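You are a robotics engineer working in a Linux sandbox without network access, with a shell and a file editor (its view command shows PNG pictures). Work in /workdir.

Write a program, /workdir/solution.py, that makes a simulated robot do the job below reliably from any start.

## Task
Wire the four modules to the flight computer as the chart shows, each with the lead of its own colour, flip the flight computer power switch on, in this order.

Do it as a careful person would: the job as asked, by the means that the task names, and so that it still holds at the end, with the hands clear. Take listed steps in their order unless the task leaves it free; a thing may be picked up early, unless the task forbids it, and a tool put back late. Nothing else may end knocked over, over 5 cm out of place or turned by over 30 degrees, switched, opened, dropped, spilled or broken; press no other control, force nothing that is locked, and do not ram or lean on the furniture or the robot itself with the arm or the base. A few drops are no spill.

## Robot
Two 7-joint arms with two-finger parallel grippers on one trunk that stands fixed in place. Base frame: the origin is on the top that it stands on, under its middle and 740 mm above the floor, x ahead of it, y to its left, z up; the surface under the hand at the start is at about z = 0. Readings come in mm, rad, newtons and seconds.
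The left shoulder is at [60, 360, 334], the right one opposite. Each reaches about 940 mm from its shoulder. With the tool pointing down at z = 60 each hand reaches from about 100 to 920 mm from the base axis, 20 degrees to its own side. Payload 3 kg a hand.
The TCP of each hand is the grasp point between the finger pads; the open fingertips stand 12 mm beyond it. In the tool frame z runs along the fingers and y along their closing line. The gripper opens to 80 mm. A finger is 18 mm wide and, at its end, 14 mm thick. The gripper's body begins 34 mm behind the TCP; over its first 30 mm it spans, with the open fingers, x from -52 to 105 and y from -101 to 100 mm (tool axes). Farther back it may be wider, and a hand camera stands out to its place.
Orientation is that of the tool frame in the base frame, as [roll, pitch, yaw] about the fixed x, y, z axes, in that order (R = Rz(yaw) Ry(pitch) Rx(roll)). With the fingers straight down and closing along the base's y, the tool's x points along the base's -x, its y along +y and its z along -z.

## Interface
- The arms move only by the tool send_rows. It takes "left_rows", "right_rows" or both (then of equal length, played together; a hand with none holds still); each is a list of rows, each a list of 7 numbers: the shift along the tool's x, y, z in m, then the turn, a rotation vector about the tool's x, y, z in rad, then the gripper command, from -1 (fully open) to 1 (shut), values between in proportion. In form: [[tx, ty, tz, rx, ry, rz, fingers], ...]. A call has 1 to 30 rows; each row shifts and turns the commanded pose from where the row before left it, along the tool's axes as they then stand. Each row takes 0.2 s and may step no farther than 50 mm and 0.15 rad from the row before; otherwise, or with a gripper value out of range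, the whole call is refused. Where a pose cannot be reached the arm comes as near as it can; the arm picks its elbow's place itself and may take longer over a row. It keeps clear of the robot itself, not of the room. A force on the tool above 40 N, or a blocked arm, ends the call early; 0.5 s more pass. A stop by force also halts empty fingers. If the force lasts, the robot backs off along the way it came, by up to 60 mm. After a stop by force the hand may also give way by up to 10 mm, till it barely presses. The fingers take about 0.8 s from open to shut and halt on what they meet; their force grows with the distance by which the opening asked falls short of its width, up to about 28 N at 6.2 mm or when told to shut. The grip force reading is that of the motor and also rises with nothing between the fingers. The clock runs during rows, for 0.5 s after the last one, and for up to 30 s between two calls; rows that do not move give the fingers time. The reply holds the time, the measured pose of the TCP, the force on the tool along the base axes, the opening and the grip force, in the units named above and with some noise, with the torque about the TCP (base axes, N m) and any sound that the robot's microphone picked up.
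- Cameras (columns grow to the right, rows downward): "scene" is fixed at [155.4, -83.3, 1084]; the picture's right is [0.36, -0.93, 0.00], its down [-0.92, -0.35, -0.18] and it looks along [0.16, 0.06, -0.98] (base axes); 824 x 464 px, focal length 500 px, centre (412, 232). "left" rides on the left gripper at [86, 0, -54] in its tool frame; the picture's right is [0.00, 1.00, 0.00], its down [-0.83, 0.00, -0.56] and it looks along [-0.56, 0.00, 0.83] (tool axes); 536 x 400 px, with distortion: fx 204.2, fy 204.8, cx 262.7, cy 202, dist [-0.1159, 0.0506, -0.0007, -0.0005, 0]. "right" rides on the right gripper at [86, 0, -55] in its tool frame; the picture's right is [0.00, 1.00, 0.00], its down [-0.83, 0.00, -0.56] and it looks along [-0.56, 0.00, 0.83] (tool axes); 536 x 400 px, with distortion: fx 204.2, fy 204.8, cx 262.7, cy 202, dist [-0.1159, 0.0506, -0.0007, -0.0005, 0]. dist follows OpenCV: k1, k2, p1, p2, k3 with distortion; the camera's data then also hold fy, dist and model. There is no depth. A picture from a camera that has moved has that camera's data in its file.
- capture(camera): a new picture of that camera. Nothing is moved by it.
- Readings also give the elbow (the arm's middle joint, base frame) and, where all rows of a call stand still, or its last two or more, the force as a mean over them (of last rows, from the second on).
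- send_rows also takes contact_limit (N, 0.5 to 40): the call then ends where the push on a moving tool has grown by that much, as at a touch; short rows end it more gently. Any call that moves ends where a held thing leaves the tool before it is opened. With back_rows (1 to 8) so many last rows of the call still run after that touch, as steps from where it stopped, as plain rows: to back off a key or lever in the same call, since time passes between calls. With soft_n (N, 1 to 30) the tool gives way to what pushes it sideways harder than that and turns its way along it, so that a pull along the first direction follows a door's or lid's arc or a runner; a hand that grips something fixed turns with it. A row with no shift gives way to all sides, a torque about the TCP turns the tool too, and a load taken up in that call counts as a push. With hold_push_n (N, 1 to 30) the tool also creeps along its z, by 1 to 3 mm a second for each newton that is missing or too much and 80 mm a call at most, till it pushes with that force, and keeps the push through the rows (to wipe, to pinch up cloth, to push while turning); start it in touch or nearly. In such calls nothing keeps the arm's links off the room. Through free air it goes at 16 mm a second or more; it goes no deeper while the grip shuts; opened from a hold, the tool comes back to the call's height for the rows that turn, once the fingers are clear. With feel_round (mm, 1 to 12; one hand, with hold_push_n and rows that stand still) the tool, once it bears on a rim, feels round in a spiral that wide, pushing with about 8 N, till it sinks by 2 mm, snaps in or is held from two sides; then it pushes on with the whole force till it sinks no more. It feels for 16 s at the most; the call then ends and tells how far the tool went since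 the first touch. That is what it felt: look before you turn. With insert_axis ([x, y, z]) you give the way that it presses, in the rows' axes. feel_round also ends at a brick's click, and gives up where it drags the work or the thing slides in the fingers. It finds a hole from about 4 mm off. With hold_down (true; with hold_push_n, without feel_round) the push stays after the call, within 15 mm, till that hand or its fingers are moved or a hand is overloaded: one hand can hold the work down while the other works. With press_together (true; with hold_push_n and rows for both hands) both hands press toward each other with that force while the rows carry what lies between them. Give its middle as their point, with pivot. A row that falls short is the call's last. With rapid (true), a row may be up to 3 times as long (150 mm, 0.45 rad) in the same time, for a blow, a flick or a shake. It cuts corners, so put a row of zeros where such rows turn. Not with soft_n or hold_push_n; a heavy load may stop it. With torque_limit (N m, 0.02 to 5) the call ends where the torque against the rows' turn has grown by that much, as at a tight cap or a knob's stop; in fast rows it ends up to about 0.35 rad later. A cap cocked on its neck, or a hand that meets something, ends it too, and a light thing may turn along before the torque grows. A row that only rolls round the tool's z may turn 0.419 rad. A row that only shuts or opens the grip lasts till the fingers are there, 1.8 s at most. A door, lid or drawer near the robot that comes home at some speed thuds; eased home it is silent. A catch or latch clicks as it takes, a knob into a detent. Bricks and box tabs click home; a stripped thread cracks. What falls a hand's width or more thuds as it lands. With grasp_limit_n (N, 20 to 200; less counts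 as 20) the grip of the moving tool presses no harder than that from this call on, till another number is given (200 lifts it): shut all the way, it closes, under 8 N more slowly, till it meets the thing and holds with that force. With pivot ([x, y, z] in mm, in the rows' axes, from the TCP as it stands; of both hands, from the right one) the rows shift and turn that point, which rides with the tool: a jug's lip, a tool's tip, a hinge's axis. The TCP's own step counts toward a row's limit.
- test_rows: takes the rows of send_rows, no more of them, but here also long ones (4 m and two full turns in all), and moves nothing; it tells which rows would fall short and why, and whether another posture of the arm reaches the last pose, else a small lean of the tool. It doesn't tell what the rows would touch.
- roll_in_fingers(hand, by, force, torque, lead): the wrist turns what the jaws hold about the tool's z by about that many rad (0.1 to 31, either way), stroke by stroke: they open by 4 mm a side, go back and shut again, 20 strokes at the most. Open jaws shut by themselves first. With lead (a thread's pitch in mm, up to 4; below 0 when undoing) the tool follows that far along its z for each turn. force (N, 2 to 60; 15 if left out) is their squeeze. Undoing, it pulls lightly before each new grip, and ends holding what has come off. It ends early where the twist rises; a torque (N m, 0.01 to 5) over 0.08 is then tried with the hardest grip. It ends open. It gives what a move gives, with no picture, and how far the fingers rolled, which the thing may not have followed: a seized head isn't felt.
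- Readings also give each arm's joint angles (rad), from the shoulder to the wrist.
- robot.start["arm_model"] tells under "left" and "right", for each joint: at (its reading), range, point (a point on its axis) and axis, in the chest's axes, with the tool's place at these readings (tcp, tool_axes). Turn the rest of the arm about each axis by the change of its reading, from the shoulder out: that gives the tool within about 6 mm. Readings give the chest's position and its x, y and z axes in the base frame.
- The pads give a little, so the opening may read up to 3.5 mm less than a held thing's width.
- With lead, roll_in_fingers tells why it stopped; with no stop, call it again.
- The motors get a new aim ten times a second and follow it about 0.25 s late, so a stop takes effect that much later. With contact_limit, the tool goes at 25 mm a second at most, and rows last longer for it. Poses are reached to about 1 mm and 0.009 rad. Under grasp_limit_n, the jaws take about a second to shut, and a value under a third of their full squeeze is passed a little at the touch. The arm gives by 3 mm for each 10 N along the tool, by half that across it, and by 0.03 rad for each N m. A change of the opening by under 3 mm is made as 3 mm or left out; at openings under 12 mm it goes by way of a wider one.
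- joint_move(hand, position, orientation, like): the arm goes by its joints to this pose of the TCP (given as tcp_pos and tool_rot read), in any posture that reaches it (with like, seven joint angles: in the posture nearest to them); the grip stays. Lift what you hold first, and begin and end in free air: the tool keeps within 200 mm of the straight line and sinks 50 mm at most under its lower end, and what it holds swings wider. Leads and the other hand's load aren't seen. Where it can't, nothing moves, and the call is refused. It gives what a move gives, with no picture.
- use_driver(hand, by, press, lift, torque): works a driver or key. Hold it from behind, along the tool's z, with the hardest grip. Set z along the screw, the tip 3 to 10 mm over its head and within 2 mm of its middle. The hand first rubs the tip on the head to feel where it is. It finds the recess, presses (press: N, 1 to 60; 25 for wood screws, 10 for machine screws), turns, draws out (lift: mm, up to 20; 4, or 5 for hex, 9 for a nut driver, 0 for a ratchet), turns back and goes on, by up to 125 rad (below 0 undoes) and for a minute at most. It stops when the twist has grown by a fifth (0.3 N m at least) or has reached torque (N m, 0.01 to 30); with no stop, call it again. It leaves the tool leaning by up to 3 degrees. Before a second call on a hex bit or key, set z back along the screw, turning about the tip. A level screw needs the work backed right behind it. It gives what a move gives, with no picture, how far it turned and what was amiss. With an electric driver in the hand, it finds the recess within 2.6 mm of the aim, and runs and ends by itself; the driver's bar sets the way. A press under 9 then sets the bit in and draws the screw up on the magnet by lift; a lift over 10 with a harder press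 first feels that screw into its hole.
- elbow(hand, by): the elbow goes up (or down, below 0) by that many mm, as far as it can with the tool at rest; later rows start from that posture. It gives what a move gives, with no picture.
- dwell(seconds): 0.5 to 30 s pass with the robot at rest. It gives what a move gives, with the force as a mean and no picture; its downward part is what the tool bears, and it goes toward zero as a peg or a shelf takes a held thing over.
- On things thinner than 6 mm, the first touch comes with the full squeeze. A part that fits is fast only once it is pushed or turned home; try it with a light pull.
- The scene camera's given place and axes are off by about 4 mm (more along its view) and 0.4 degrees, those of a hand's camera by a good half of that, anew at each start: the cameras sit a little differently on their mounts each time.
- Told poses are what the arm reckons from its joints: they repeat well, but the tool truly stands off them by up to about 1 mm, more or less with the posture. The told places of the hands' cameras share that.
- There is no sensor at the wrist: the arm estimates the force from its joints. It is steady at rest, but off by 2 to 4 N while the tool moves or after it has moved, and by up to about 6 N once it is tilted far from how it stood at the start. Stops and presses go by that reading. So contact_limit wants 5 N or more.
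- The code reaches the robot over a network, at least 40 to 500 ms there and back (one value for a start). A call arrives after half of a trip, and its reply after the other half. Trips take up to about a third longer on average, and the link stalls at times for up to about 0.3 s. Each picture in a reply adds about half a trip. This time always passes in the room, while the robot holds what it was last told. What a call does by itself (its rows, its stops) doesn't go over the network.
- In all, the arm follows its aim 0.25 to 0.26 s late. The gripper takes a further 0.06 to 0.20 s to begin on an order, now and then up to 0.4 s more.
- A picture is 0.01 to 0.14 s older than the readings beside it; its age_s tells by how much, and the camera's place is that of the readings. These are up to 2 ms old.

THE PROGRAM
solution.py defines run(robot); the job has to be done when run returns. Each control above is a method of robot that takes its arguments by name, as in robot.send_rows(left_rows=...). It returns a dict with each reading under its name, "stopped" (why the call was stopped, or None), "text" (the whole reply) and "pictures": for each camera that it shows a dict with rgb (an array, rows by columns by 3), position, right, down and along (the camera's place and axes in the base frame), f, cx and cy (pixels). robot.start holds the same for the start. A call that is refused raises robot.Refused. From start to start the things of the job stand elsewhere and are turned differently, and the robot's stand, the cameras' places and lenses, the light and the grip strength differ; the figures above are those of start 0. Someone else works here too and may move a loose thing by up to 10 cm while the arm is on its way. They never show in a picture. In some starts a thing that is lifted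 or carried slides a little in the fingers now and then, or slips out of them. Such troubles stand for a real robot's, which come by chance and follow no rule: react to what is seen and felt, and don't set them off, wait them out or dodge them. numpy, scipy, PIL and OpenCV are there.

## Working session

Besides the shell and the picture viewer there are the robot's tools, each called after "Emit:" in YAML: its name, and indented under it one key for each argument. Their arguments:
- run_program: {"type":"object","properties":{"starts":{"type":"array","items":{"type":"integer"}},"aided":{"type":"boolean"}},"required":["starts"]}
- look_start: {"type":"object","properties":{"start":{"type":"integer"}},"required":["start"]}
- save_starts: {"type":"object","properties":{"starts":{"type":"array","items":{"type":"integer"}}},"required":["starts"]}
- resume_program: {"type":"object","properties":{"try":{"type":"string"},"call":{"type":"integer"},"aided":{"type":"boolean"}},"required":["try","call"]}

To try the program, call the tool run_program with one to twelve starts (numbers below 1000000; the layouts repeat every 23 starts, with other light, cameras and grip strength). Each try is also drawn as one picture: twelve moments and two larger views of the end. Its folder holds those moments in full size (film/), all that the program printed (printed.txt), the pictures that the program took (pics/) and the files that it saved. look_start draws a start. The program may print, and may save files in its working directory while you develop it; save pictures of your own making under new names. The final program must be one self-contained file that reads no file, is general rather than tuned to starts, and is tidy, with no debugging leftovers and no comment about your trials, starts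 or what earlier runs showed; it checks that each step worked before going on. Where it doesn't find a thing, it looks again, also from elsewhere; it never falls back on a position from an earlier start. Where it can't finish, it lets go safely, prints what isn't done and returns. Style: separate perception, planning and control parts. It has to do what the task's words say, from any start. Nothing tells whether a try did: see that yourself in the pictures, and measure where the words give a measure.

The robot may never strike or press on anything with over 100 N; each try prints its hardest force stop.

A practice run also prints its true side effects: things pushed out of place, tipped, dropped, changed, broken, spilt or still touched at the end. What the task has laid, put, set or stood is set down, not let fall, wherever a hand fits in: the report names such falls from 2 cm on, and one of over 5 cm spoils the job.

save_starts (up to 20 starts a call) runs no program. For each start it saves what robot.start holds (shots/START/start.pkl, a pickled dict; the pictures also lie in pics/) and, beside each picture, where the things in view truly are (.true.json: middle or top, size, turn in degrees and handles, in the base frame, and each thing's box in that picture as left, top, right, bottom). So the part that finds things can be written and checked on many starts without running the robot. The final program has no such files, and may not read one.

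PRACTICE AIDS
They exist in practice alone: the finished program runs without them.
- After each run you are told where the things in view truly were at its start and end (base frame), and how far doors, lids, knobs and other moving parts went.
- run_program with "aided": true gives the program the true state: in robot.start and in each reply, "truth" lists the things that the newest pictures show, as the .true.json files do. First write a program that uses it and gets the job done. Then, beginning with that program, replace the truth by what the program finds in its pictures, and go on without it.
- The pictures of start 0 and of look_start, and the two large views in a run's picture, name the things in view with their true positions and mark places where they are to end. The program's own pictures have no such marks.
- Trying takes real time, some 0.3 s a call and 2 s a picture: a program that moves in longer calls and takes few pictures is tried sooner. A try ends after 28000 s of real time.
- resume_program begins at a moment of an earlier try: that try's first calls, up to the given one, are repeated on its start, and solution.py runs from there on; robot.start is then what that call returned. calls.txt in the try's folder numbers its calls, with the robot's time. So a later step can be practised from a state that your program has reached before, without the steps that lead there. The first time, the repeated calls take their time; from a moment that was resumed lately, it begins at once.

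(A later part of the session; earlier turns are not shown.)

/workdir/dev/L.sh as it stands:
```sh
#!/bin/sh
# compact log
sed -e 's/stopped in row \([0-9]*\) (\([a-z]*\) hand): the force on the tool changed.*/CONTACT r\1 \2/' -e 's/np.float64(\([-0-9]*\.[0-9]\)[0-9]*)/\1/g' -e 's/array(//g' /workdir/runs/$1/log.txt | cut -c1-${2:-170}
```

```bash
cd /workdir && cat src/b_perception.py src/x_debug.py
```

```text
# =============================================================================================
# Perception
# =============================================================================================

# Each colour's hue and its tolerance in degrees, and its least saturation; the table counts as grey.
COLOURS = {'red': (2, 20, 0.25), 'yellow': (42, 20, 0.27), 'green': (135, 38, 0.19), 'blue': (224, 25, 0.30)}
LEVEL_AXES = np.array([[0, -1.0, 0], [-1.0, 0, 0]])      # right and down on a level face
FRONT_AXES = np.array([[0, -1.0, 0], [0, 0, -1.0]])      # right and down on a front face


def sample(image, uv):
    """The image's values at pixel positions of any shape, 0 outside of it."""
    return map_coordinates(image.astype(np.float32, copy=False), [uv[..., 1], uv[..., 0]], order=1)


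class View:
    """One picture of a hand camera, with the geometry to look up points of the room in it."""

    def __init__(self, picture, tool, opening):
        self.rgb = np.asarray(picture['rgb'])[..., :3].astype(np.float32)
        self.told = Frame(picture['position'], np.transpose([picture[k] for k in ('right', 'down', 'along')]))
        self.focal = np.array([picture['f'], picture.get('fy', picture['f'])])
        self.centre = np.array([picture['cx'], picture['cy']])
        self.distortion = np.array(picture.get('dist', np.zeros(5)), float)
        self.tool, self.opening = tool, opening
        self.modules = {}           # the solid of each colour against which a plug's edge is lost
        self.adjust(np.zeros(6), np.full(3, 170.0))

    def adjust(self, mount, grey):
        """Take in the camera's error on its mount and the colour that the table has in it."""
        self.pose = self.told.nudged(mount)
        self.image = self.rgb / grey.astype(np.float32)
        self.white = self.image.min(2)
        self.hsv = cv2.cvtColor(cv2.GaussianBlur(self.image, (0, 0), 0.6), cv2.COLOR_RGB2HSV)
        self.tints = {}
        palm = np.linspace(PALM[5], PALM[7], 15)
        self.blocked = self.cover([self.tool(part) for part in finger_parts(self.opening)])
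        edge = self.project(self.tool(palm))
        self.blocked |= np.arange(len(self.rgb))[:, None] > np.interp(np.arange(self.rgb.shape[1]), *edge.T) - 4
        return self

    def project(self, points, pose=None):
        q = (pose or self.pose).inv(points)
        depth = np.maximum(q[..., 2], 1e-3)
        x, y = np.clip(q[..., 0] / depth, -2.5, 2.5), np.clip(q[..., 1] / depth, -2.5, 2.5)
        k1, k2, p1, p2, k3 = self.distortion
        r2 = x * x + y * y
        gain = 1 + r2 * (k1 + r2 * (k2 + r2 * k3))
        xy = np.stack([x * gain + 2 * p1 * x * y + p2 * (r2 + 2 * x * x),
                       y * gain + p1 * (r2 + 2 * y * y) + 2 * p2 * x * y], -1)
        return xy * self.focal + self.centre

    def cover(self, solids, margin=1):
        """The pixels that these convex solids cover."""
        mask = np.zeros(self.rgb.shape[:2], np.uint8)
        for corners in solids:
            points = np.concatenate([corners] + [(corners[:, None] * t + corners * (1 - t)).reshape(-1, 3)
                                                 for t in (0.25, 0.5)])
            cv2.fillConvexPoly(mask, cv2.convexHull(np.round(self.project(points)).astype(np.int32)), 1)
        return cv2.dilate(mask, np.ones((2 * margin + 1,) * 2, np.uint8)) > 0

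    def sees(self, points):
        """Which of the points lie in the picture and are not behind the hand."""
        return sample(~self.blocked, self.project(points)) > 0.99

    def margin(self, uv):
        """How far these pixel positions lie inside the picture."""
        return np.minimum(uv, np.array(self.rgb.shape[1::-1]) - uv).min(-1)

    def tint(self, colour):
        """How strongly each pixel has this colour; 1 is the threshold."""
        if colour not in self.tints:
            hue, tolerance, least = COLOURS[colour]
            off = np.abs((self.hsv[..., 0] - hue + 180) % 360 - 180)
            value = self.hsv[..., 2]
            fit = np.clip((tolerance - off) / 8 + 0.5, 0, 1)
            self.tints[colour] = fit * self.hsv[..., 1] * value / (value + 0.1) / least
        return self.tints[colour]

    def patch(self, image, middle, axes, size, scale):
        """The image on a rectangle in the room, at scale pixels a millimetre."""
        i, j = (np.arange(-round(s * scale / 2), round(s * scale / 2) + 1) / scale for s in size)
        uv = self.project(middle + i[None, :, None] * axes[0] + j[:, None, None] * axes[1]).astype(np.float32)
        return cv2.remap(image.astype(np.float32, copy=False), uv[..., 0], uv[..., 1], cv2.INTER_LINEAR)


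def table_grey(view):
    """The colour of the bare table in this picture."""
    below = np.r_[view.pose.p[:2], 0]
    pixels = view.patch(view.rgb, below, LEVEL_AXES, (500, 200), 0.25).reshape(-1, 3)
    return np.median(pixels[pixels.min(1) > 30], axis=0)


# --------------------------------------------------------------------------------- the rig

def label_template(size, scale, offsets=(0.0,), border=2.0, ink=0.55):
    """Light labels with some print, at these offsets in a row on a darker ground."""
    half = np.array([max(offsets) + size[0] / 2, size[1] / 2]) + border
    i, j = (np.arange(-round(h * scale), round(h * scale) + 1) / scale for h in half)
    across = size[0] / 2 - np.abs(i[:, None] - np.array(offsets)).min(1)
    inside = np.minimum(across[None, :], size[1] / 2 - np.abs(j)[:, None])
    template = np.clip(inside * scale + 0.5, 0, 1) - ink * np.clip((inside - 2.0) * scale + 0.5, 0, 1)
    return cv2.GaussianBlur(template.astype(np.float32), (0, 0), max(0.4 * scale, 0.8))


def match(view, image, middle, axes, template, scale, reach):
    """Where on a plane the template fits best, within reach of middle; and how well."""
    size = (np.array(template.shape[::-1]) - 1) / scale + 2 * np.array(reach)
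    patch, template = view.patch(image, middle, axes, size, scale), template - template.mean()
    mean, square = (cv2.matchTemplate(p, np.ones_like(template), cv2.TM_CCORR) / template.size
                    for p in (patch, patch * patch))
    contrast = np.sqrt(np.maximum(square - mean * mean, 0) + 0.03 ** 2)
    scores = cv2.matchTemplate(patch, template, cv2.TM_CCORR) / (template.size * template.std() * contrast)
    j, i = np.unravel_index(scores.argmax(), scores.shape)
    if not (0 < i < scores.shape[1] - 1 and 0 < j < scores.shape[0] - 1):
        return middle, 0.0
    peak = [n + 0.5 * (a - c) / min(a - 2 * b + c, -1e-9)
            for n, (a, b, c) in ((i, scores[j, i - 1:i + 2]), (j, scores[j - 1:j + 2, i]))]
    return middle + (np.array(peak) - (np.array(scores.shape[::-1]) - 1) / 2) / scale @ axes, scores[j, i]


def find_label_row(view, near, reach, yaws, lift=0.0):
    """The computer's frame from the row of port letters on its top, and the match's score.

    lift is how much higher the row seems to be, through the camera's error."""
    template = label_template(TOP_LABEL_SIZE, 1.0, PORT_Y, border=8.0)[8:-8]
    found = []
    for yaw in yaws:
        axes = LEVEL_AXES @ level((0, 0, 0), yaw).R.T
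        place, score = match(view, view.white, np.r_[near[:2], TOP_LABEL_Z + lift], axes, template, 1.0, reach)
        found.append((level((*place[:2], 0), yaw) @ Frame((-TOP_LABEL_X, 0, 0)), score))
    return max(found, key=lambda f: f[1])


def find_computer(views):
    """The computer's frame, roughly, or None."""
    found = [find_label_row(v, v.tool.p, (400, 250), np.radians(np.arange(-30, 31, 3)), lift)
             for v in views for lift in (-6, 0, 6)]
    frame, score = max(found, key=lambda f: f[1])
    return frame if score > 0.62 else None


def find_label(view, middle, axes, size, reach, colour=None):
    """The true middle of the label that is expected here, on black or on a colour; or None."""
    corners = middle + box((-0.5, 0.5), (-0.5, 0.5), (0,))[:, :2] * size @ axes
    ray = middle - view.pose.p
    if not view.sees(corners).all() or abs(np.cross(*axes) @ ray) < 0.35 * np.linalg.norm(ray):
        return None
    image, ink = (-np.minimum(view.tint(colour) / 3, 1), 0.0) if colour else (view.white, 0.55)
    place, score = match(view, image, middle, axes, label_template(size, 4.0, ink=ink), 4.0, reach)
    return place if score > 0.6 else None


def calibrate(views, frame, grey):
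    """A camera's error on its mount and the computer's frame, from the port labels; or None."""
    labels = [((0, y, FRONT_LABEL_Z), FRONT_AXES, FRONT_LABEL_SIZE) for y in PORT_Y]
    labels += [((TOP_LABEL_X, y, TOP_LABEL_Z), LEVEL_AXES, TOP_LABEL_SIZE) for y in PORT_Y]
    spread = np.r_[3.0, 3.0, 5.0, [0.006] * 3, 50.0, 50.0, 0.6, 0.1]

    def placed(x):
        return level(frame.p * (1, 1, 0) + x[6:9], frame.yaw + x[9])

    def misses(x):
        pixels = [v.project(placed(x)(point), v.told.nudged(x[:6])) - uv for v, point, uv in seen]
        return np.r_[np.ravel(pixels), 0.2 * x / spread]

    def find_row(view, x):
        return find_label_row(view.adjust(x[:6], grey), placed(x)((TOP_LABEL_X, 0, 0)), (22, 22), [placed(x).yaw])

    x = max(np.outer(np.arange(-15, 16, 2.5), np.eye(10)[2]), key=lambda x: sum(find_row(view, x)[1] for view in views))
    for first in (True, False, False):
        seen = []
        for view in views:
            view.adjust(x[:6], grey)
            guess = find_row(view, x)[0] if first else placed(x)
            for point, axes, size in labels[len(PORT_Y) * first:]:
                place = find_label(view, guess(point), axes @ guess.R.T, size, (4, 4))
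                if place is not None:
                    seen.append((view, point, view.project(place)))
        if len({id(view) for view, _, _ in seen}) < 3:
            return None
        fit = least_squares(misses, x, loss='soft_l1', f_scale=0.3, x_scale=spread)
        x = fit.x
    note('calib', len(seen), np.median(np.abs(fit.fun[:-10])))
    return (x[:6], placed(x)) if np.median(np.abs(fit.fun[:-10])) < 0.4 else None


def find_modules(views, frame):
    """The place of each module along the front line, by the colour and label of its front."""
    axes = FRONT_AXES @ frame.R.T
    reach, found = 500, {}
    for colour in COLOURS:
        best = 0.0
        for view in views:
            front = view.patch(view.tint(colour) > 1, frame((0, 0, 16)), axes, (2 * reach, 24), 1.0).mean(0)
            filled = np.convolve(front, np.ones(61) / 61, 'same')
            y = reach - np.mean(np.flatnonzero(filled > 0.95 * filled.max())) if filled.max() > 0.6 else 0
            if abs(y) < COMPUTER[:, 1].max():
                continue
            middle = frame((0, y, MODULE_LABEL_Z))
            place = find_label(view, middle, axes, MODULE_LABEL_SIZE, (25, 7), colour)
            weight = 1 / np.linalg.norm(middle - view.pose.p)
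            if place is not None and weight > best:
                best, found[colour] = weight, frame.inv(place)[1]
                note('module', colour, frame.inv(place))
    return found


import pickle, time, traceback
np.set_printoptions(precision=2, suppress=True, linewidth=170)
_CAP, _N = 1700, [0]
def note(*a):
    if a[0] == 'survey':
        return
    a = [round(float(x), 2) if isinstance(x, (float, np.floating)) else x for x in a]
    with open('log.txt', 'a') as f: print('#%d' % _N[0], *a, file=f)
class _Rec:
    def __init__(s, robot):
        s._r, s.start, s.Refused = robot, robot.start, robot.Refused
        s._keep('start', {}, robot.start)
    def _keep(s, name, kw, r):
        d = dict(r)
        if d.get('pictures'):
            d['pictures'] = {c: {k: (cv2.imencode('.png', np.ascontiguousarray(v))[1] if k == 'rgb' else v) for k, v in p.items()} for c, p in d['pictures'].items() if name != 'start'}
        with open('rec.pkl', 'ab') as f: pickle.dump((name, kw, d), f)
    def __getattr__(s, name):
        def call(**kw):
            _N[0] += 1
            try: r = getattr(s._r, name)(**kw)
            except s.Refused as e:
                s._keep(name, kw, {'refused': str(e)}); note('REFUSED', name, e); raise
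            s._keep(name, kw, r)
            ex = [l[:260] for l in r['text'].split('\n') if not l.startswith(('left_', 'right_', 'chest', 'time_s', 'every row', 'stops so far', 'taken')) and 'joints allow' not in l]
            if ex: note('  .', name, r.get('time_s'), *ex)
            if (r.get('time_s') or 0) > _CAP: raise SystemExit('time cap')
            return r
        return call
_run = run
def run(robot):
    t = time.time()
    try: _run(_Rec(robot))
    except BaseException:
        note('CRASH', traceback.format_exc()); print('CRASH', traceback.format_exc()[-400:])
    note('END', round(time.time() - t))
```

```bash
cd /workdir && cat src/c_perception.py
```

```text
def read_chart(view, frame):
    """The port of each colour, from the lines under the computer's box on the chart; or None."""
    axes = np.array([[0, -1.0, 0], [-0.3, 0, -0.954]]) @ frame.R.T
    flat = lambda image: view.patch(image, frame((185, 0, 230)), axes, (640, 360), 2.0)
    value = flat(view.hsv[..., 2])
    paper = cv2.dilate(cv2.blur(flat(view.white), (5, 5)), np.ones((121, 121), np.uint8))
    coloured = np.max([flat(view.tint(colour)) for colour in COLOURS], axis=0) > 1.4
    dark = ((value < 0.55 * paper) & ~coloured).astype(np.uint8)
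    _, _, stats, _ = cv2.connectedComponentsWithStats(cv2.morphologyEx(dark, cv2.MORPH_OPEN, np.ones((3, 3))))
    for left, top, width, height, area in stats[1:]:
        if not (120 < width < 460 and 1.5 < width / height < 3.5 and area > 0.5 * width * height):
            continue
        band = np.s_[top + height + round(0.03 * width):top + height + round(0.12 * width), left:left + width]
        places = {}
        for colour in COLOURS:
            line = flat(view.tint(colour))[band].sum(0) / (0.09 * width)
            if line.max() > 0.6:
                across = np.median(np.flatnonzero(line > 0.6 * line.max())) / width
                places[colour] = (across - 0.5) / 0.147 + (len(PORTS) - 1) / 2
        note('chart', {c: round(float(p), 2) for c, p in places.items()})
        ports = {colour: round(p) for colour, p in places.items() if abs(p - round(p)) < 0.35}
        if len(set(ports.values()) & set(range(len(PORTS)))) == len(COLOURS):
            return ports
    return None


# ------------------------------------------------------------------------------------ plugs

def outline(view, colour, pose, body):
    """The points of a plug's outline that show, and its normals in the picture."""
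    corners = view.project(pose(body))
    hull = cv2.convexHull(corners.astype(np.float32), returnPoints=False).ravel()
    points, normals = [], []
    for a, b in zip(hull, np.roll(hull, -1)):
        side = corners[b] - corners[a]
        count = round(np.linalg.norm(body[b] - body[a]) / 2)
        if np.linalg.norm(side) > 2 and count > 1:
            normal = np.array([side[1], -side[0]]) / np.linalg.norm(side)
            points += [body[a] + (body[b] - body[a]) * (k + 0.5) / count for k in range(count)]
            normals += [normal * np.sign(normal @ (corners[a] - corners.mean(0)))] * count
    points, normals = np.reshape(points, (-1, 3)), np.reshape(normals, (-1, 2))
    hidden = view.blocked | view.cover([pose(PLUG_BOOT)] + view.modules.get(colour, []))
    shown = sample(~hidden, view.project(pose(points))) > 0.99
    return points[shown], normals[shown]


def find_edges(view, colour, uv, normals, reach):
    """Where the colour ends, within reach of each pixel position, measured along its normal; or NaN."""
    steps = np.arange(-reach, reach + 0.01, 0.25)
    places = uv[:, None] + steps[None, :, None] * normals[:, None]

    def beside(*offsets):
        return np.mean([sample(view.tint(colour), places + offset * normals[:, None]) for offset in offsets], axis=0)

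    inner, outer = beside(-1.5, -2.5), beside(2.0, 3.0)
    falls = beside(-0.4, -1.0, -1.6) - beside(0.4, 1.0, 1.6) - 0.4 * (steps / reach) ** 2
    falls = np.where((inner > 1.1) & (outer < 0.55 * inner), falls, 0)
    return np.where(falls.max(1) > 0.2, (uv * normals).sum(1) + steps[falls.argmax(1)], np.nan)


def fit_plug(views, colour, guess, spread, body=PLUG_BODY):
    """A plug's pose from its outline, and the share of the outline that agrees with it.

    spread tells how far each of the six parts of the pose may be expected to lie from the guess."""
    spread, twist = np.array(spread, float), np.zeros(6)

    def gaps(twist):
        pose = guess.nudged(twist)
        return np.concatenate([(view.project(pose(points)) * normals).sum(1) - edges
                               for view, points, normals, edges in marks])

    for reach in (7, 4, 2, 2):
        marks, pose = [], guess.nudged(twist)
        for view in views:
            points, normals = outline(view, colour, pose, body)
            marks.append((view, points, normals, find_edges(view, colour, view.project(pose(points)), normals, reach)))
        if np.isfinite(gaps(twist)).sum() < 5:
            return guess, 0.0
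        robust = lambda t: np.arctan(np.nan_to_num(gaps(t)) * 2 / reach) * reach / 2
        twist = least_squares(lambda t: np.r_[robust(t), t / spread], twist, x_scale=spread, max_nfev=12).x
    return guess.nudged(twist), np.mean(np.abs(np.nan_to_num(gaps(twist), nan=9)) < 1.0)


def plug_heading(view, colour, middle):
    """The heading of a plug, from its shape and from the black boot and the cable behind it."""
    yaws = np.radians(np.arange(0, 360, 6))
    poses = [level(middle, yaw) for yaw in yaws]
    look = lambda image, points: sample(image, view.project(np.array([pose(points) for pose in poses]))).mean(1)
    own = np.minimum(view.tint(colour), 1.5) / 1.5
    black = np.clip(1 - view.hsv[..., 2] / np.median(look(view.hsv[..., 2], [(0, 25, 0)])), 0, 1) * (1 - own)
    body = look(own, box((-11, 11), (-7, 7), (6,))) - look(own, box((-8, 0, 8), (-15, 15), (0,)))
    boot = look(black, box((-21, -18), (0,), (1,))) - 0.7 * look(black, box((-24,), (-11, 11), (1,)))
    score = body + 1.5 * boot + look(own, box((-28, -32), (0,), (-1,)))
    return yaws[score.argmax()]


@dataclass
class Plug:
    pose: Frame
    quality: float
    on_side: bool = False

    @property
    def level(self):
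        """Its pose, taken as flat on the table."""
        return level((*self.pose.p[:2], PLUG_HALF[2]), self.pose.yaw)


LYING = (20, 20, 0.7, 0.03, 0.04, 0.5)


def measure_plug(views, colour, guess):
    """The plug that lies on the table about here, flat or on its side."""
    flat = Plug(*fit_plug(views, colour, level((*guess.p[:2], PLUG_HALF[2]), guess.yaw), LYING))
    if flat.quality > 0.85:
        return flat
    upright = level((*guess.p[:2], PLUG_HALF[1]), guess.yaw)
    side = Plug(*fit_plug(views, colour, upright, LYING, PLUG_BODY[:, [0, 2, 1]]), on_side=True)
    return side if side.quality > flat.quality + 0.1 else flat


def sits_at(views, colour, seat, tolerance):
    """Does a plug of this colour sit at this pose, in the view that shows the place best?"""
    views = [view for view in views if view.sees(seat(box((-30, -5), (-12, 12), (0,)))).all()]
    if not views:
        return False
    view = min(views, key=lambda view: np.linalg.norm(view.pose.p - seat.p))
    pose, quality = fit_plug([view], colour, seat, (3, 1, 0.5, 0.03, 0.03, 0.08))
    note('sits', colour, seat.p.round(), seat.inv(pose.p), quality)
    return quality > 0.25 and np.linalg.norm(pose.p - seat.p) < tolerance


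# ------------------------------------------------------------------------------------ leads

CABLE_STEP = 5.0


def direction(heading):
    return np.stack([np.cos(heading), np.sin(heading)], -1)


def follow(worth, starts, goal=None, width=250):
    """The smooth curve, a cable long at most, that gathers the most worth from one of the starts (x, y, heading)."""
    turns = np.linspace(-0.4, 0.4, 9)
    paths, headings, totals = starts[:, None, :2], starts[:, 2], np.zeros(len(starts))
    best, most = paths[0], 0.0
    for _ in range(round(CABLE_LENGTH / CABLE_STEP) + 3):
        parent = np.repeat(np.arange(len(paths)), len(turns))
        heading = (headings[:, None] + turns).ravel()
        points = paths[parent, -1] + CABLE_STEP * direction(heading)
        gains = worth(points)
        fresh = np.linalg.norm(paths[:, :-4] - paths[:, -1:], axis=-1).min(1, initial=np.inf) > 3.5
        total = totals[parent] + np.where(fresh[parent], gains, np.minimum(gains, -0.1)) - 3 * (heading - headings[parent]) ** 2
        order = np.argsort(-total)
        cell = np.round(points / 2) @ (1e6, 1e3) + np.round(wrap(heading) / 0.2)
        kept = order[np.sort(np.unique(cell[order], return_index=True)[1])[:width]]
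        paths, headings, totals = np.concatenate([paths[parent[kept]], points[kept, None]], 1), heading[kept], total[kept]
        merit = totals if goal is None else totals + np.maximum(8 - np.linalg.norm(paths[:, -1] - goal, axis=1) / 4, 0)
        if merit.max() > most:
            best, most = paths[merit.argmax()], merit.max()
    return best


@dataclass
class Lead:
    """What shows of a lead, from one end to the other."""
    cable: np.ndarray
    plugs: list             # the loose plug at either end, or None
    shown: np.ndarray       # how much of its colour shows at each point of the cable; 1 is the usual
    whole: bool

    def reversed(self):
        return Lead(self.cable[::-1], self.plugs[::-1], self.shown[::-1], self.whole)

    @property
    def head(self):
        """Where the plug at its start is, or must be if it is hidden."""
        if self.plugs[0]:
            return self.plugs[0].pose.p[:2]
        outward = self.cable[0] - self.cable[3]
        return self.cable[0] + 30 * outward / np.linalg.norm(outward)

    @property
    def line(self):
        """The cable, with four more points through the plug at either end."""
        first, last = (np.linspace(2 * lead.head - lead.cable[0], lead.cable[0], 5)[:-1] for lead in (self, self.reversed()))
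        return np.r_[first, self.cable, last[::-1]]

    @property
    def knots(self):
        """A few evenly spaced points from the middle of one plug to that of the other."""
        line = self.line[2:-2]
        way = np.r_[0, np.cumsum(np.linalg.norm(np.diff(line, axis=0), axis=1))]
        return np.transpose([np.interp(np.linspace(0, way[-1], 21), way, values) for values in line.T])

    def lies_under(self, other):
        """At which points of its cable this lead passes under the other: there its own colour is the more broken."""
        gaps = cdist(self.cable, other.line)
        theirs = np.pad(other.shown, 4, constant_values=1)[gaps.argmin(1)]
        return (gaps.min(1) < 6) & (self.shown < np.minimum(0.7, theirs - 0.15))


class TableMap:
    """The table from above, each place taken from the view that shows it best."""
    CELL = 1.5

    def __init__(self, views, solids, x_range, y_range):
        self.views = views
        self.corner = np.array([x_range[0], y_range[0]], float)
        x, y = np.meshgrid(np.arange(*x_range, self.CELL), np.arange(*y_range, self.CELL), indexing='ij')
        ground = np.stack([x, y, np.full_like(x, 4.0)], -1)
        self.tints = {colour: np.zeros(x.shape, np.float32) for colour in COLOURS}
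        self.source, least = np.full(x.shape, -1), np.full(x.shape, np.inf)
        for index, view in enumerate(views):
            uv, ray = view.project(ground), ground - view.pose.p
            cost = (ray ** 2).sum(-1) / np.abs(ray[..., 2]) * np.interp(view.margin(uv), (20, 50), (3, 1))
            better = (sample(~(view.blocked | view.cover(solids, 2)), uv) > 0.99) & (cost < least)
            self.source[better], least[better] = index, cost[better]
            for colour in COLOURS:
                self.tints[colour][better] = sample(view.tint(colour), uv[better])
        self.masks = {colour: tint > 1 for colour, tint in self.tints.items()}
        disc = cv2.getStructuringElement(cv2.MORPH_ELLIPSE, (7, 7))
        self.thick = {colour: cv2.morphologyEx(mask.astype(np.uint8), cv2.MORPH_OPEN, disc)
                      for colour, mask in self.masks.items()}

    def cells(self, points):
        """Pixel positions in the map's arrays."""
        return ((np.asarray(points)[..., :2] - self.corner) / self.CELL)[..., ::-1]

    def places(self, mask):
        return np.argwhere(mask) * self.CELL + self.corner

    def distance_to(self, mask):
        """A function that tells how far points are from the nearest cell of the mask."""
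        distances = distance_transform_edt(~mask) * self.CELL if mask.any() else np.full(mask.shape, 1e3)
        return lambda points: sample(distances, self.cells(points))

    def plugs(self, colour):
        """The plugs of this colour that lie in the open."""
        count, blobs, stats, middles = cv2.connectedComponentsWithStats(self.thick[colour])
        found = []
        for k in range(1, count):
            if 250 < stats[k, cv2.CC_STAT_AREA] * self.CELL ** 2 < 1500:
                middle = np.r_[middles[k][::-1] * self.CELL + self.corner, PLUG_HALF[2]]
                view = self.views[np.bincount(self.source[blobs == k]).argmax()]
                middle += (view.pose.p - middle) * (1, 1, 0) * 3 / view.pose.p[2]
                found.append(measure_plug([view], colour, level(middle, plug_heading(view, colour, middle))))
        return sorted((plug for plug in found if plug.quality > 0.5), key=lambda plug: -plug.quality)

    def lead(self, colour, seats):
        """The lead of this colour, beginning at those of its plugs that are home, given by their poses; or None."""
        plugs = self.plugs(colour)[:2 - len(seats)]
        ends = seats + [plug.pose for plug in plugs]
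        tint = cv2.GaussianBlur(self.tints[colour], (0, 0), 0.8) * (1 - cv2.dilate(self.thick[colour], np.ones((3, 3))))
        hidden = (self.source < 0) | np.any([mask for c, mask in self.masks.items() if c != colour], axis=0)
        image = np.maximum(np.tanh(tint) - 0.4, np.where(hidden, -0.1, -0.4))
        worth = lambda points: sample(image + 0.4, self.cells(points)) - 0.4
        if ends:
            reach = 16 if seats else 4
            places = ends[0](box((BOOT_END,), np.linspace(-reach, reach, 17), (0,)))
            starts = [(*place[:2], ends[0].yaw + np.pi + turn) for place in places for turn in (-0.4, 0, 0.4)]
        else:
            starts = self.loose_end(worth, cv2.GaussianBlur(tint, (0, 0), 8) * (tint > 1))
        cable = follow(worth, np.array(starts), ends[1]((BOOT_END, 0, 0))[:2] if len(ends) == 2 else None)
        if len(cable) < 16:
            return None
        if len(ends) == 2 and np.linalg.norm(cable[-1] - ends[1].p[:2]) > 50:
            plugs = plugs[:max(1 - len(seats), 0)]
        cable[1:-1] = (cable[:-2] + cable[1:-1] + cable[2:]) / 3
        fine = np.linspace(cable - np.gradient(cable, axis=0) / 2, cable + np.gradient(cable, axis=0) / 2, 5)
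        shown = sample(cv2.dilate(self.tints[colour], np.ones((3, 3))), self.cells(fine)).min(0)
        whole = CABLE_STEP * (sample(self.source >= 0, self.cells(cable)) > 0.5).sum() > 0.93 * CABLE_LENGTH
        return Lead(cable, ([None] * len(seats) + plugs + [None, None])[:2], shown / max(np.median(shown), 0.5), whole)

    def loose_end(self, worth, strength):
        """Where and which way to begin on a cable with no plug in sight: at the end that its plainest part leads to."""
        place = self.places(strength == strength.max())[0]
        path = follow(worth, np.array([(*place, heading) for heading in np.arange(0, 2 * np.pi, 0.2)]))
        return [(*path[-1], np.arctan2(*(path[max(len(path) - 3, 0)] - path[-1])[::-1]))]


def find_switch(views, frame):
    """The middle of the switch's red cap on top of the computer, in the rig's frame; or None."""
    grid = np.stack(np.meshgrid(np.arange(15, 85.0), np.arange(-100, 100.0), np.arange(58, 92.0)), -1).reshape(-1, 3)
    for view in views:
        grid = grid[sample(view.tint('red'), view.project(frame(grid))) > 1.5]
    return grid.mean(0) if 300 < len(grid) < 9000 else None
```

```bash
cd /workdir && cat dev/sim.py dev/S.sh dev/t2.py; ls dev runs
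```

```text
import os; os.environ['OMP_NUM_THREADS']=os.environ['OPENBLAS_NUM_THREADS']='1'
# closed-loop test of the planner on a chain model, with bookkeeping of who lies on top
exec(open('/workdir/dev/lib.py').read())
import json,time,argparse,os
from scipy.optimize import brentq
from scipy.interpolate import CubicSpline
COL={'red':(230,0,0),'yellow':(220,170,0),'green':(0,150,0),'blue':(0,60,230)}
def res(line,n,smooth=False):
    s=np.r_[0,np.cumsum(np.linalg.norm(np.diff(line,axis=0),axis=1))]; t=np.linspace(0,s[-1],n)
    return CubicSpline(s,line)(t) if smooth else np.c_[np.interp(t,s,line[:,0]),np.interp(t,s,line[:,1])]
def initial(k):
    T=[]
    for f in glob.glob(f'/workdir/shots/{k}/pics/*.true.json'): T+=json.load(open(f))['things']
    y0=[t for t in T if 'switch' in t['name']][0]['pivot'][1]+70
    T=json.load(open(f'/workdir/shots/{k}/pics/000_scene.true.json'))['things']
    P=[t for t in T if t['name']=='plug']; assert len(P)==8,len(P)
    lines={}
    for c,(a,b) in zip(('red','yellow','green','blue'),zip(P[::2],P[1::2])):
        da,db=(direction(np.radians((t['yaw']+180)%180-90)) for t in (a,b)); pa,pb=np.array(a['centre'][:2])-2*da,np.array(b['centre'][:2])-2*db
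        def curve(l):
            qa,qb=pa-l*da,pb-l*db; w=0.66*np.linalg.norm(qa-qb); t=np.linspace(0,1,30)[:,None]
            return np.r_[[pa],(1-t)**3*qa+3*t*(1-t)**2*(qa-w*da)+3*t*t*(1-t)*(qb-w*db)+t**3*qb,[pb]]
        lines[c]=res(curve(brentq(lambda l:np.linalg.norm(np.diff(curve(l),axis=0),axis=1).sum()-475,20,230)),21)
    return y0,lines
def xings(a,b):
    out=[]; da,db=np.diff(a,axis=0),np.diff(b,axis=0); cr=lambda u,v:u[...,0]*v[...,1]-u[...,1]*v[...,0]
    den=cr(da[:,None],db[None])+1e-12; d=b[None,:-1]-a[:-1,None]; s,t=cr(d,db[None])/den,cr(d,da[:,None])/den
    return [(i+s[i,j],j+t[i,j],den[i,j]>0) for i,j in np.argwhere((s>=0)&(s<1)&(t>=0)&(t<1))]
class World:
    def __init__(s,k,seed):
        y0,s.L=initial(k); rnd=np.random.default_rng(seed*100+k); s.events=[]
        order=sorted(s.L,key=lambda c:-s.L[c][:,1].mean())
        S=[Socket(f'{c}-m',c,y,True) for c,y in (('red',310),('yellow',190),('green',-190),('blue',-310))]+[Socket('port '+PORTS[i],c,PORT_Y[i],False) for c,i in (('red',4),('yellow',0),('green',5),('blue',2))]
        s.rig=Rig(level((455,y0,0)),S); s.X={}
        for a,b in itertools.combinations(COL,2):
            top=rnd.choice([a,b]); s.X[a,b]=[[*x,top if rnd.random()<0.7 else (a if top==b else b)] for x in xings(s.L[a],s.L[b])]
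        s.home={c:[False,False] for c in COL}
    def update(s,c,lifted):
        for (a,b),old in s.X.items():
            if c not in (a,b): continue
            o=b if c==a else a; i=0 if c==a else 1; new=[[*x,None] for x in xings(s.L[a],s.L[b])]; left=list(old)
            for d,k,j in sorted((abs(n[0]-p[0])+abs(n[1]-p[1]),k,j) for k,n in enumerate(new) for j,p in enumerate(old) if n[2]==p[2]):
                if new[k][3] is None and old[j] in left and (d<6 or len(new)==len(old)): new[k][3]=old[j][3]; left.remove(old[j])
            wired='!' if any(s.home[o]) else ''
            for n in new:
                if n[3] is None:
                    n[3]=c
                    if abs(n[i]-lifted)>4: s.events.append(('tow' if min(n[i],20-n[i])<1.5 else 'plough')+wired+':'+o[0])
            if any(p[3]==o for p in left): s.events.append(('CLASP' if len(left)==2 and left[0][3]!=left[1][3] else 'UNDER')+wired+':'+o[0])
            s.X[a,b]=new
    def lead_along(s,c,k,flip,pts,turn):
        line=s.L[c][::-1] if flip else s.L[c]; anch=s.home[c][0 if flip else 1]
        tot=sum(np.linalg.norm(np.diff(pts,axis=0),axis=1))+1e-6; way=np.zeros(2); first=line; rest=None
        steps=res(np.array(pts)+np.arange(len(pts))[:,None]*1e-3,int(tot/22)+3)
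        for line in trajectory(line,k,steps-steps[0],turn,anch):
            s.L[c]=line[::-1] if flip else line; s.update(c,20-k if flip else k)
    def do(s,m,rnd):
        c=m.colour; line=s.L[c]
        if isinstance(m,Drag):
            k=np.linalg.norm(line[:-1]+line[1:]-2*m.start.p[:2],axis=1).argmin(); flip=s.home[c][0] or (k>10 and not s.home[c][1])
            s.lead_along(c,19-k if flip else k,flip,[m.start.p[:2],m.end.p[:2]+rnd.normal(0,5,2)],wrap(m.end.yaw-m.start.yaw))
        else:
            flip=np.linalg.norm(line[-1]-m.start.p[:2])<np.linalg.norm(line[0]-m.start.p[:2]); off=(line[-1] if flip else line[0])-m.tools[2].p[:2]
            pts=[t.p[:2]+off for t in m.tools[2:]]; pts[-1]=(s.rig.frame@m.socket.seat).p[:2] if m.socket else m.spot.p[:2]+rnd.normal(0,4,2)
            s.lead_along(c,0,flip,pts,wrap(-m.start.yaw))
            if m.socket: m.socket.filled=True; s.home[c][int(flip)]=True
    def see(s):
        T=TableMap.__new__(TableMap); T.corner=np.array([30.,-650]); shape=(357,867); T.tints={}; T.thick={}; leads={}
        for c,kn in s.L.items():
            D=res(kn,96,True); m=np.zeros(shape,np.uint8); th=m.copy()
            cv2.polylines(m,[T.cells(D).round().astype(np.int32)],False,1,2); plugs=[]
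            for d,home in zip((D,D[::-1]),s.home[c]):
                pose=level((*d[0],7),heading(d[[0,4]])); plugs.append(None if home or (pose.p[0]>480) else Plug(pose,1.))
                cv2.fillConvexPoly(th,T.cells(pose(np.array([[-14,-10,0],[-14,10,0],[14,10,0],[14,-10,0]]))).round().astype(np.int32),1)
            T.tints[c]=2.0*(m|th); T.thick[c]=th; shown=np.ones(96)
            for (a,b),X in s.X.items():
                for x in X:
                    if c in (a,b) and x[3]!=c: shown[int(round(x[0 if c==a else 1]*95/20))]=0.2
            l=Lead(D[5:-5],plugs,shown[5:-5],True); leads[c]=l.reversed() if s.home[c][1] else l
        return T,{c:leads[c] for c in s.rig.unwired()}
    def draw(s,m=None,text='',sc=0.3):
        im=np.full((int(440*sc)+10,int(1200*sc),3),235,np.uint8); y0=s.rig.frame.p[1]
        px=lambda p:np.stack([(600-(np.array(p)[...,1]-y0))*sc,(540-np.array(p)[...,0])*sc+8],-1).round().astype(np.int32)
        for b in s.rig.solids():
            if b[:,0].max()>470: cv2.rectangle(im,tuple(px(b.min(0)).tolist()),tuple(px(b.max(0)).tolist()),(170,170,170),-1)
        for c,l in s.L.items():
            cv2.polylines(im,[px(l)],False,COL[c],1,cv2.LINE_AA)
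            for e in (l[:2],l[-2:]): cv2.polylines(im,[px(e)],False,COL[c],4)
        for (a,b),X in s.X.items():
            for x in X: cv2.circle(im,tuple(px([np.interp(x[0],np.arange(21),v) for v in s.L[a].T]).tolist()),3,COL[x[3]],1)
        if m: cv2.arrowedLine(im,tuple(px(m.start.p).tolist()),tuple(px(m.end.p if isinstance(m,Drag) else m.tools[-1].p).tolist()),(255,0,255) if isinstance(m,Drag) else (0,0,0),1,tipLength=0.08)
        cv2.putText(im,text,(2,im.shape[0]-4),0,0.36,(0,0,0)); im[-1]=im[:,-1]=0
        return im
def trajectory(knots,held,shifts,turn,anch):
    start=knots@(1,1j); n=len(start); follows,bends=np.tril(np.ones((n,n-1)),-1),np.diff(np.eye(n+1)[2:],axis=0)
    springs,friction=3000*bends.T@bends,np.r_[8,np.ones(n-2),8]; state,points,links=np.zeros(n+1),start,np.diff(start)
    for j,sh in enumerate(shifts[1:]):
        aims=points.copy(); aims[held]=start[held]+sh@(1,1j); aims[held+1]=aims[held]+np.diff(start)[held]*np.exp(1j*turn*min((j+1)/(len(shifts)-1)*1.3,1))
        for _ in range(4):
            w=friction/(np.abs(points-aims)+3); w[[held,held+1]+[-2,-1]*bool(anch)]=100
            J=np.concatenate([np.broadcast_to((1,1j),(n,2)),1j*links*follows],-1); W=J.conj().T*w
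            state-=np.linalg.solve((W@J).real+springs,(W@(points-aims)).real+springs@state)
            links=np.diff(start)*np.exp(1j*state[2:]); points=start[0]+state[0]+1j*state[1]+follows@links
        yield np.c_[points.real,points.imag]
def show(m):
    return m.colour[0]+('D' if isinstance(m,Drag) else '+' if m.socket else 's')
def one(k,seed,most=40):
    w=World(k,seed); done=[]; ims=[]; out=[]; rnd=np.random.default_rng(seed); t=time.time()
    while w.rig.unwired() and len(done)<most:
        T,L=w.see(); ms=plan_moves(T,w.rig,L,done); ms=[m for m in ms[:20] if strain(m.sign,m.tools)<250] or ms
        if not ms: out.append('NONE'); break
        m=ms[0]; im=w.draw(m); w.events=[]; w.do(m,rnd); done.append(m)
        ev=sorted(set(w.events)); out.append(show(m)+('('+','.join(e for e in ev if e[0].isupper())+')' if any(e[0].isupper() for e in ev) else '')+('~' if any(e[0].islower() for e in ev) else ''))
        cv2.putText(im,f'{k}.{len(done)} {show(m)}{"LR"[m.sign<0]} {m.cost:.0f} '+' '.join(ev),(2,im.shape[0]-4),0,0.36,(0,0,0)); ims.append(im)
    ims.append(w.draw())
    pickle.dump(ims,open(f'/tmp/sim_{k}.pkl','wb'))
    return f'{k}: {len(done)} '+' '.join(out)+' %ds'%(time.time()-t)
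if 'sim.py' in sys.argv[0]:
    a=argparse.ArgumentParser(); a.add_argument('ks',nargs='+',type=int); a.add_argument('-s',type=int,default=0); a.add_argument('-v',action='store_true'); a.add_argument('-m',type=int,default=40); a=a.parse_args()
    if not a.v:
        from multiprocessing import Pool
        with Pool(2) as p:
            for r in [p.apply_async(one,(k,a.s,a.m)) for k in a.ks]: print(r.get(),flush=True)
    save(grid(sum([pickle.load(open(f'/tmp/sim_{k}.pkl','rb')) for k in a.ks],[])[:40],4))
#!/bin/sh
# one line per move
/workdir/dev/L.sh $1 400 | grep -vE " sits | calib| module (red|green|blue|yellow) | chart " | sed '/CRASH/,$d' | python3 -c "
import sys,re
out='';odd=''
for l in sys.stdin:
    l=l.strip(); w=l.split()
    if len(w)<2: continue
    k=w[1]; rest=' '.join(w[2:])
    rest=re.sub(r'\s+',' ',rest).replace('[ ','[').replace('. ',' ').replace('.]',']').replace('.0,',',').replace('.0]',']').replace('the ','').replace(' module','-m')
    if k=='lead':
        f=('-' if 'None' in rest.split()[1] else '')+('!' if re.match(r'\w+ \(\d+, (np.)?False',rest) else '')+('s' if 'True)' in rest else '')
        if f: odd+=' '+rest[0]+f
    elif k=='MOVE':
        r=rest.split(); out+='\n'+w[0]+odd+' '+r[0][0]+r[1][0].upper()+' '+' '.join(r[2:]).replace(' 8.0 ',' ').replace('24.3 0.0','boot').replace('drag','D').replace('port ','').replace('] 0','] ') ; odd=''
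    elif k=='pick':
        if float(rest.split('] ')[-1].split()[0])<0.7 or 'True' in rest: out+=' |pk '+rest.split('] ')[-1]
    elif k=='pinch':
        if float(w[2])>13.5: out+=' |pz '+rest
    elif k in('push','feel','rock'): out+=' |'+k[0]+('OK' if 'True' in rest else re.sub(r'^\w+ ','',rest))
    elif k=='held':
        if float(w[-2])<0.55 or abs(float(re.findall(r'-?[\d.]+',rest)[0]))>2.8: out+=' |held '+re.sub(r'(\.\d)\d',r'\1',rest)
    elif k=='.':
        if 'CONTACT' in rest and 'heard' not in rest: out+=' c'+w[0][1:]
        elif 'test_rows' in rest: out+=' t!'
        elif ('heard: snap' in rest or 'since first' in rest) and 'pop' not in rest: pass
        else: out+=' <'+w[0]+' '+' '.join(rest.split()[2:])[:${2:-50}]+'>'
    elif k=='SETBACK': out+=odd+' |SB'+w[0]+' '+rest[:32]; odd=''
    elif k in('switch','pushed'): pass
    else: out+=' |'+w[0]+' '+k+' '+rest[:60]
print(out)
"
exec(open('/workdir/dev/c2.py').read())
def show(m):
    return f"{m.colour[0]} {m.cost:.0f}{'LR'[m.sign<0]} {m.start.p[:2].round().astype(int).tolist()}/{np.degrees(m.start.yaw):.0f} "+((f"{m.socket.name if m.socket else m.spot.p[:2].round().tolist()} {m.grip.back:.0f}/{m.grip.lean}") if isinstance(m,Carry) else f"drag {m.end.p[:2].round().tolist()}")
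ims=[]
for it in sys.argv[1:]:
    d,ns=it.split(':'); rig,cal,W,P=first_views(d)
    for k in map(int,ns.split(',')):
        n=P[k] if k<30 else max(p for p in P if p<=k)
        vs=views_at(W,cal,rig,n); T=TableMap(vs,rig.solids(),(30,565),(-650,650))
        L={c:T.lead(c,rig.seats(c)) for c in rig.unwired()}; L={c:l for c,l in L.items() if l}
        t=time.time(); ms=plan_moves(T,rig,L,[]); lay=Layout(rig,L)
        print(d,n,'%.1fs'%(time.time()-t),len(ms),{c[0]:round(float(lay.mess(c,l.knots[None])[0])) for c,l in L.items()},' | '.join(show(m) for m in ms[:4]))
        im=draw(T,L,rig); seen=set()
        for j,m in enumerate(ms):
            key=(m.colour,int(np.linalg.norm(L[m.colour].line[0]-m.start.p[:2])<np.linalg.norm(L[m.colour].line[-1]-m.start.p[:2])))
            if key in seen or len(seen)>3: continue
            seen.add(key); e=m.end.p if isinstance(m,Drag) else m.tools[-1].p
            cv2.arrowedLine(im,tuple(T.cells(m.start.p).astype(int).tolist()),tuple(T.cells(e).astype(int).tolist()),(255,0,255) if j==0 else (90,90,90),2 if j==0 else 1,tipLength=0.08)
        ims.append(lab(crop(im,T,rig,560),f'{d[4:]} #{n}'))
save(grid(ims,2))
dev:
L.sh
Q.pkl
S.sh
ba.py
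ba2.py
base.py
base2.py
c0.py
c1.py
c2.py
cam.py
col.py
edit.py
exp_push.py
h0.py
held.pkl
k1.py
k2.py
k3.py
kin.py
lib.py
m.py
mk.py
mont.py
moves.pkl
pics.py
q5r.npy
r0.py
r1.py
r2.py
r3.py
show.py
sim.py
t1.py
t10.py
t11.py
t2.py
t3.py
t4.py
t5.py
t6.py
t7.py
t8.py
t9.py
tr.py
u1.py
u2.py
u3.py
u4.py
u5.py
u6.py
u7.py
u8.py
u9.py

runs:
002_start1
004_start0
005_start5
006_start0
007_start0
008_start0
009_start0
010_start0
011_start0
012_start0
013_start0
013_start1
013_start10
013_start11
013_start2
013_start3
013_start4
013_start5
013_start6
013_start7
013_start8
013_start9
014_start0
015_start0
016_start0
016_start2
016_start3
016_start5
017_start0
017_start2
017_start3
017_start5
018_start0
018_start1
018_start2
018_start3
018_start4
018_start5
018_start6
018_start7
019_start10
019_start11
019_start12
019_start13
019_start14
019_start3
019_start4
019_start5
019_start6
019_start7
019_start8
019_start9
020_start12
020_start13
020_start18
020_start9
021_start10
021_start14
021_start15
021_start16
021_start17
021_start19
021_start20
021_start21
021_start22
021_start4
021_start6
021_start7
```

```bash
cd /workdir && for s in 14 21 20; do echo "== $s"; dev/S.sh 021_start$s 40 | sed 's/\( t!\)\{3,\}/ t!!!/g' | cut -c1-170; done
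```

```text
== 14

#46 gR -5 [378 245] 32 [364 251] 
#71 gL -78 [367 254] 18 [339 276] -0.28
#94 gR -8 [346 279] 31 [339 276] 
#117 bR 15 [346 -38] 28 [314 -49] 
#142 yR 39 [341 -333] -39 [364 -374] -0.28
#166 yR 20 [365 -375] -27 [389 -449] -0.28
#190 yR 5 [388 -450] -30 [364 -499] -0.28
#215 rR -224 [359 209] -4 [339 151] 
#240 yR -12 [363 -501] -37 [364 -524] -0.28
#263 yR 207 [389 -237] 12 D [363 -267] c268
#287 yR -144 [400 -262] 8 [389 -324] 
#312 yR -41 [390 -325] -4 [364 -374] -0.28 |SB#314 plug does not lie free where it 
#324 yR -28 [357 -516] -42 [389 -524] -0.28
#347 yR -64 [392 -324] -10 [389 -374] 
#369 yR 12 [383 -520] -31 [389 -524] 
#393 yR 0 [392 -373] -17 [389 -399] 
#416 yR 13 [392 -401] -16 [389 -424] 
#439 gR -57 [343 273] 37 [339 301] 
#465 rL -232 [349 164] -32 [339 151] 
#488 gR 30 [344 299] 42 [339 276] 
#512 gR -20 [352 282] 32 [339 276] 
#536 rR 4 [408 74] -6 E 0.14 |pOK
#561 yR 29 [383 -519] -25 [389 -524] 
#585 rL 8 [393 164] -2 red-m 0.28 |pOK t!
#613 gs gR 272 [306 149] 9 D [170 185]
#641 gR -31 [353 191] -4 [314 251] 
#664 bL 0 [294 -105] 65 C 0 |pOK
#692 bL 227 [368 -238] -13 D [328 -238]
#718 bR 0 [408 -249] -6 blue-m 0 |pOK t!!!
#754 yR 505 [293 -208] 9 D [194 -34] <#759 stopped in row 6 (right hand): force on >
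#777 yL 26 [334 -105] -39 yellow-m 0.28 |pOK
#807 yL 0 [271 -158] -86 A 0 |pOK
#839 gR 32 [314 251] 3 green-m 0 |pOK
#866 gR 100 [248 171] 79 [372 -79] 
== 21

#50 yR 250 [384 -204] -7 D [314 -164] c55 c63
#76 yR 260 [395 -332] 9 D [355 -340]
#98 yR -327 [410 -329] 12 [389 -550] .28
#120 gR -157 [288 3] -3 [239 -75]  t!
#144 yR -238 [387 -183] 35 [389 -475] .28
#171 bR -95 [332 -140] 7 [364 -200] 
#196 gL -34 [291 127] 4 [315 225] -0.28
#222 gL -76 [241 -73] -55 [189 -100] 
#246 bR -23 [362 -199]  [364 -275] -0.28
#269 bL -24 [365 -275] -12 [364 -200] 
#295 bR -21 [365 -199]  [364 -275] -0.28
#318 yR 244 [352 -448] -33 D [339 -486] c323
#343 bL -30 [364 -275] -12 [364 -200] 
#367 rR 4 [405 -24] 3 E 0.14 |pOK
#395 rL 8 [398 98] 24 red-m 0.28 |pOK
#419 bL -58 [365 -199]  [364 25] 
#444 yR -234 [381 -541] -16 [389 -625] 
#466 yR 258 [365 -427] -31 D [316 -514]
#488 yR -99 [400 -497] 3 [339 -525] -0.28
#510 yR -163 [367 -526] -27 [314 -525] -0.28
#532 bL -72 [353 -20] 63 [364 0] .28
#558 yR -224 [353 -525] -52 [314 -525] -0.28
#584 bL -129 [364 -3] 39 [290 50] 
#607 gs yR -336 [335 -568] -46 [364 -625] 
#629 bL -127 [301 22] 63 [265 50] 
#654 yR 249 [342 -437] -53 D [320 -492] c659
#678 bR 0 [291 51] 60 C 0 |pOK t!!! |SB#735 blue lead is out of reach t!!!
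#746 bL 272 [231 -249] -71 D [175 -166] <#748 left hand out of reach, approached as fa> |SB#748 left arm was stopped on its way t!!! |SB#788 blue lead is out of reach t!!
#888 bL 273 [231 -249] -69 D [174 -166] <#890 left hand out of reach, approached as fa> |SB#890 left arm was stopped on its way t!!! |SB#933 blue lead is out of reach
#948 yR 167 [372 -513] -32 [387 62] 
#973 yL 14 [387 62] 44 yellow-m 0.28 |pOK t!
#1003 yL 242 [295 -205] -85 D [290 -125]
#1029 yL 227 [287 -125] -56 D [247 -81] c1035
#1056 yL 233 [293 -119] -48 D [257 -103]
#1079 yL 1 [292 -123] -30 A 0 |pOK
#1107 gL 55 [190 -97] -49 green-m 0.28 |pOK
#1138 gR 100 [245 71] 89 [386 -222] 
#1163 gR 2 [385 -220] -3 F boot |pOK
#1192 bR 4 [344 -107] 53 blue-m 0
== 20
 t!!!
#49 bR -171 [434 -87] 21 [390 -225] .28 |SB#51 plug does not lie free where it  t! t!
#63 gR 11 [342 317] -32 [265 300] -0.28 t! t!
#92 bL -40 [388 28] 23 [365 375] 
#117 yL 241 [383 -153] -11 D [226 -179] t!
#140 rR 199 [239 -11] 23 D [284 -51] <#145 stopped in row 8 (right hand): force on >
#165 rR 205 [284 -51] 20 D [327 -118]
#190 bL -585 [372 -132] -70 [190 -150] .28 |SB#192 plug does not lie free where it 
#202 bL -591 [372 -132] -70 [190 -150] .28 |SB#204 plug does not lie free where it  t! t!
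#219 rR 201 [340 -113] 9 D [280 -113] <#224 stopped in row 6 (right hand): force on >
#242 bR 289 [289 -67] -66 D [164 114]
#269 bR -17 [225 79] -34 [190 100] 
#294 bR 13 [196 95] -32 [290 225] 
#319 bR 38 [341 296] 18 [315 300] 
#343 gL -34 [408 421] -18 [390 500] 
#369 gL -46 [387 500] -1 [365 575]  t!
#393 bR 14 [291 224] 18 [240 250]  t!!!
#420 rL 4 [319 -82] 19 E 0.14 |pOK t!!!
#450 rL 8 [294 86] 12 red-m 0.28 |pOK
#476 bR -46 [242 249] 26 [365 -75]  t!
#499 bR -35 [366 -74] -38 [365 -125] 
#523 bR -62 [268 276] 67 [215 250]  |SB#525 plug does not lie free where it 
#537 bR -16 [366 -124] -39 [365 -175] 
#561 bR -55 [277 228] 69 [190 225]  |SB#564 plug does not lie free where it 
#574 bR 71 [365 -174] -38 [390 -225] 
#598 bR -76 [291 177] 72 [215 175] 
#621 gR -117 [296 135] -67 [315 275] 
#644 bR 3 [216 177] 38 C 0 |pOK
#668 bR 0 [336 -135] -16 blue-m 0 c682 |p[-6.4 -0 -0.2] |fOK
#695 yL 41 [276 -161] 18 yellow-m 0.28 |pOK
#724 yL 0 [303 -115] -81 A 0 |pOK
#751 gR 58 [317 273] -17 green-m 0 |pOK
#781 gR 100 [242 220] 86 [373 -30] 
#806 gR 0 [373 -27] -2 F boot |pOK <#858 heard: click> |#866 END 2620
```

```bash
cd /workdir && python3 dev/t2.py 021_start14:46,117,215,312,439,536 2>&1 | cut -c1-260
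```

```text
021_start14 40 2.2s 64 {'r': 354, 'b': 446, 'y': 1263, 'g': 949} g -11R [378, 245]/32 [364.0, 251.0] 8/0 | g -3R [378, 245]/32 [364.0, 251.0] 8/0.28 | b 2R [346, -39]/29 [339.0, -74.0] 8/0 | g 3L [378, 245]/32 [364.0, 251.0] 8/0
021_start14 110 2.4s 70 {'r': 346, 'b': 434, 'y': 1264, 'g': 792} r -226R [359, 209]/-4 [339.0, 151.0] 8/0 | r -225L [359, 209]/-4 [339.0, 151.0] 8/-0.28 | r -225L [359, 209]/-4 [339.0, 151.0] 8/0 | r -217R [359, 209]/-4 [339.0, 151.0] 8/0.28
021_start14 209 2.1s 59 {'r': 343, 'b': 359, 'y': 946, 'g': 792} y -17R [363, -501]/-37 [389.0, -524.0] 8/-0.28 | y -15R [363, -501]/-37 [389.0, -524.0] 8/0 | g 12R [345, 278]/28 [339.0, 276.0] 8/0 | g 19R [345, 278]/28 [339.0, 276.0] 8/0.28
021_start14 305 2.1s 58 {'r': 337, 'b': 350, 'y': 620, 'g': 893} g -59R [343, 273]/37 [339.0, 276.0] 8/0 | g -50R [343, 273]/37 [339.0, 276.0] 8/0.28 | y -47R [390, -325]/-4 [364.0, -374.0] 8/-0.28 | y -30R [357, -516]/-42 [389.0, -524.0] 8/-0.28
021_start14 432 2.0s 56 {'r': 338, 'b': 342, 'y': 526, 'g': 897} g -49R [343, 273]/37 [339.0, 276.0] 8/0 | g -40R [343, 273]/37 [339.0, 276.0] 8/0.28 | g -8L [343, 273]/37 [339.0, 276.0] 8/-0.28 | g -8R [343, 273]/37 [339.0, 276.0] 8/-0.28
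021_start14 529 2.1s 53 {'r': 339, 'b': 340, 'y': 528, 'g': 875} g -84R [351, 282]/32 [339.0, 301.0] 8/0 | g -79R [351, 282]/32 [339.0, 301.0] 8/0.28 | g -67L [351, 282]/32 [339.0, 301.0] 8/-0.28 | g -43R [351, 282]/32 [339.0, 301.0] 8/-0.28
```

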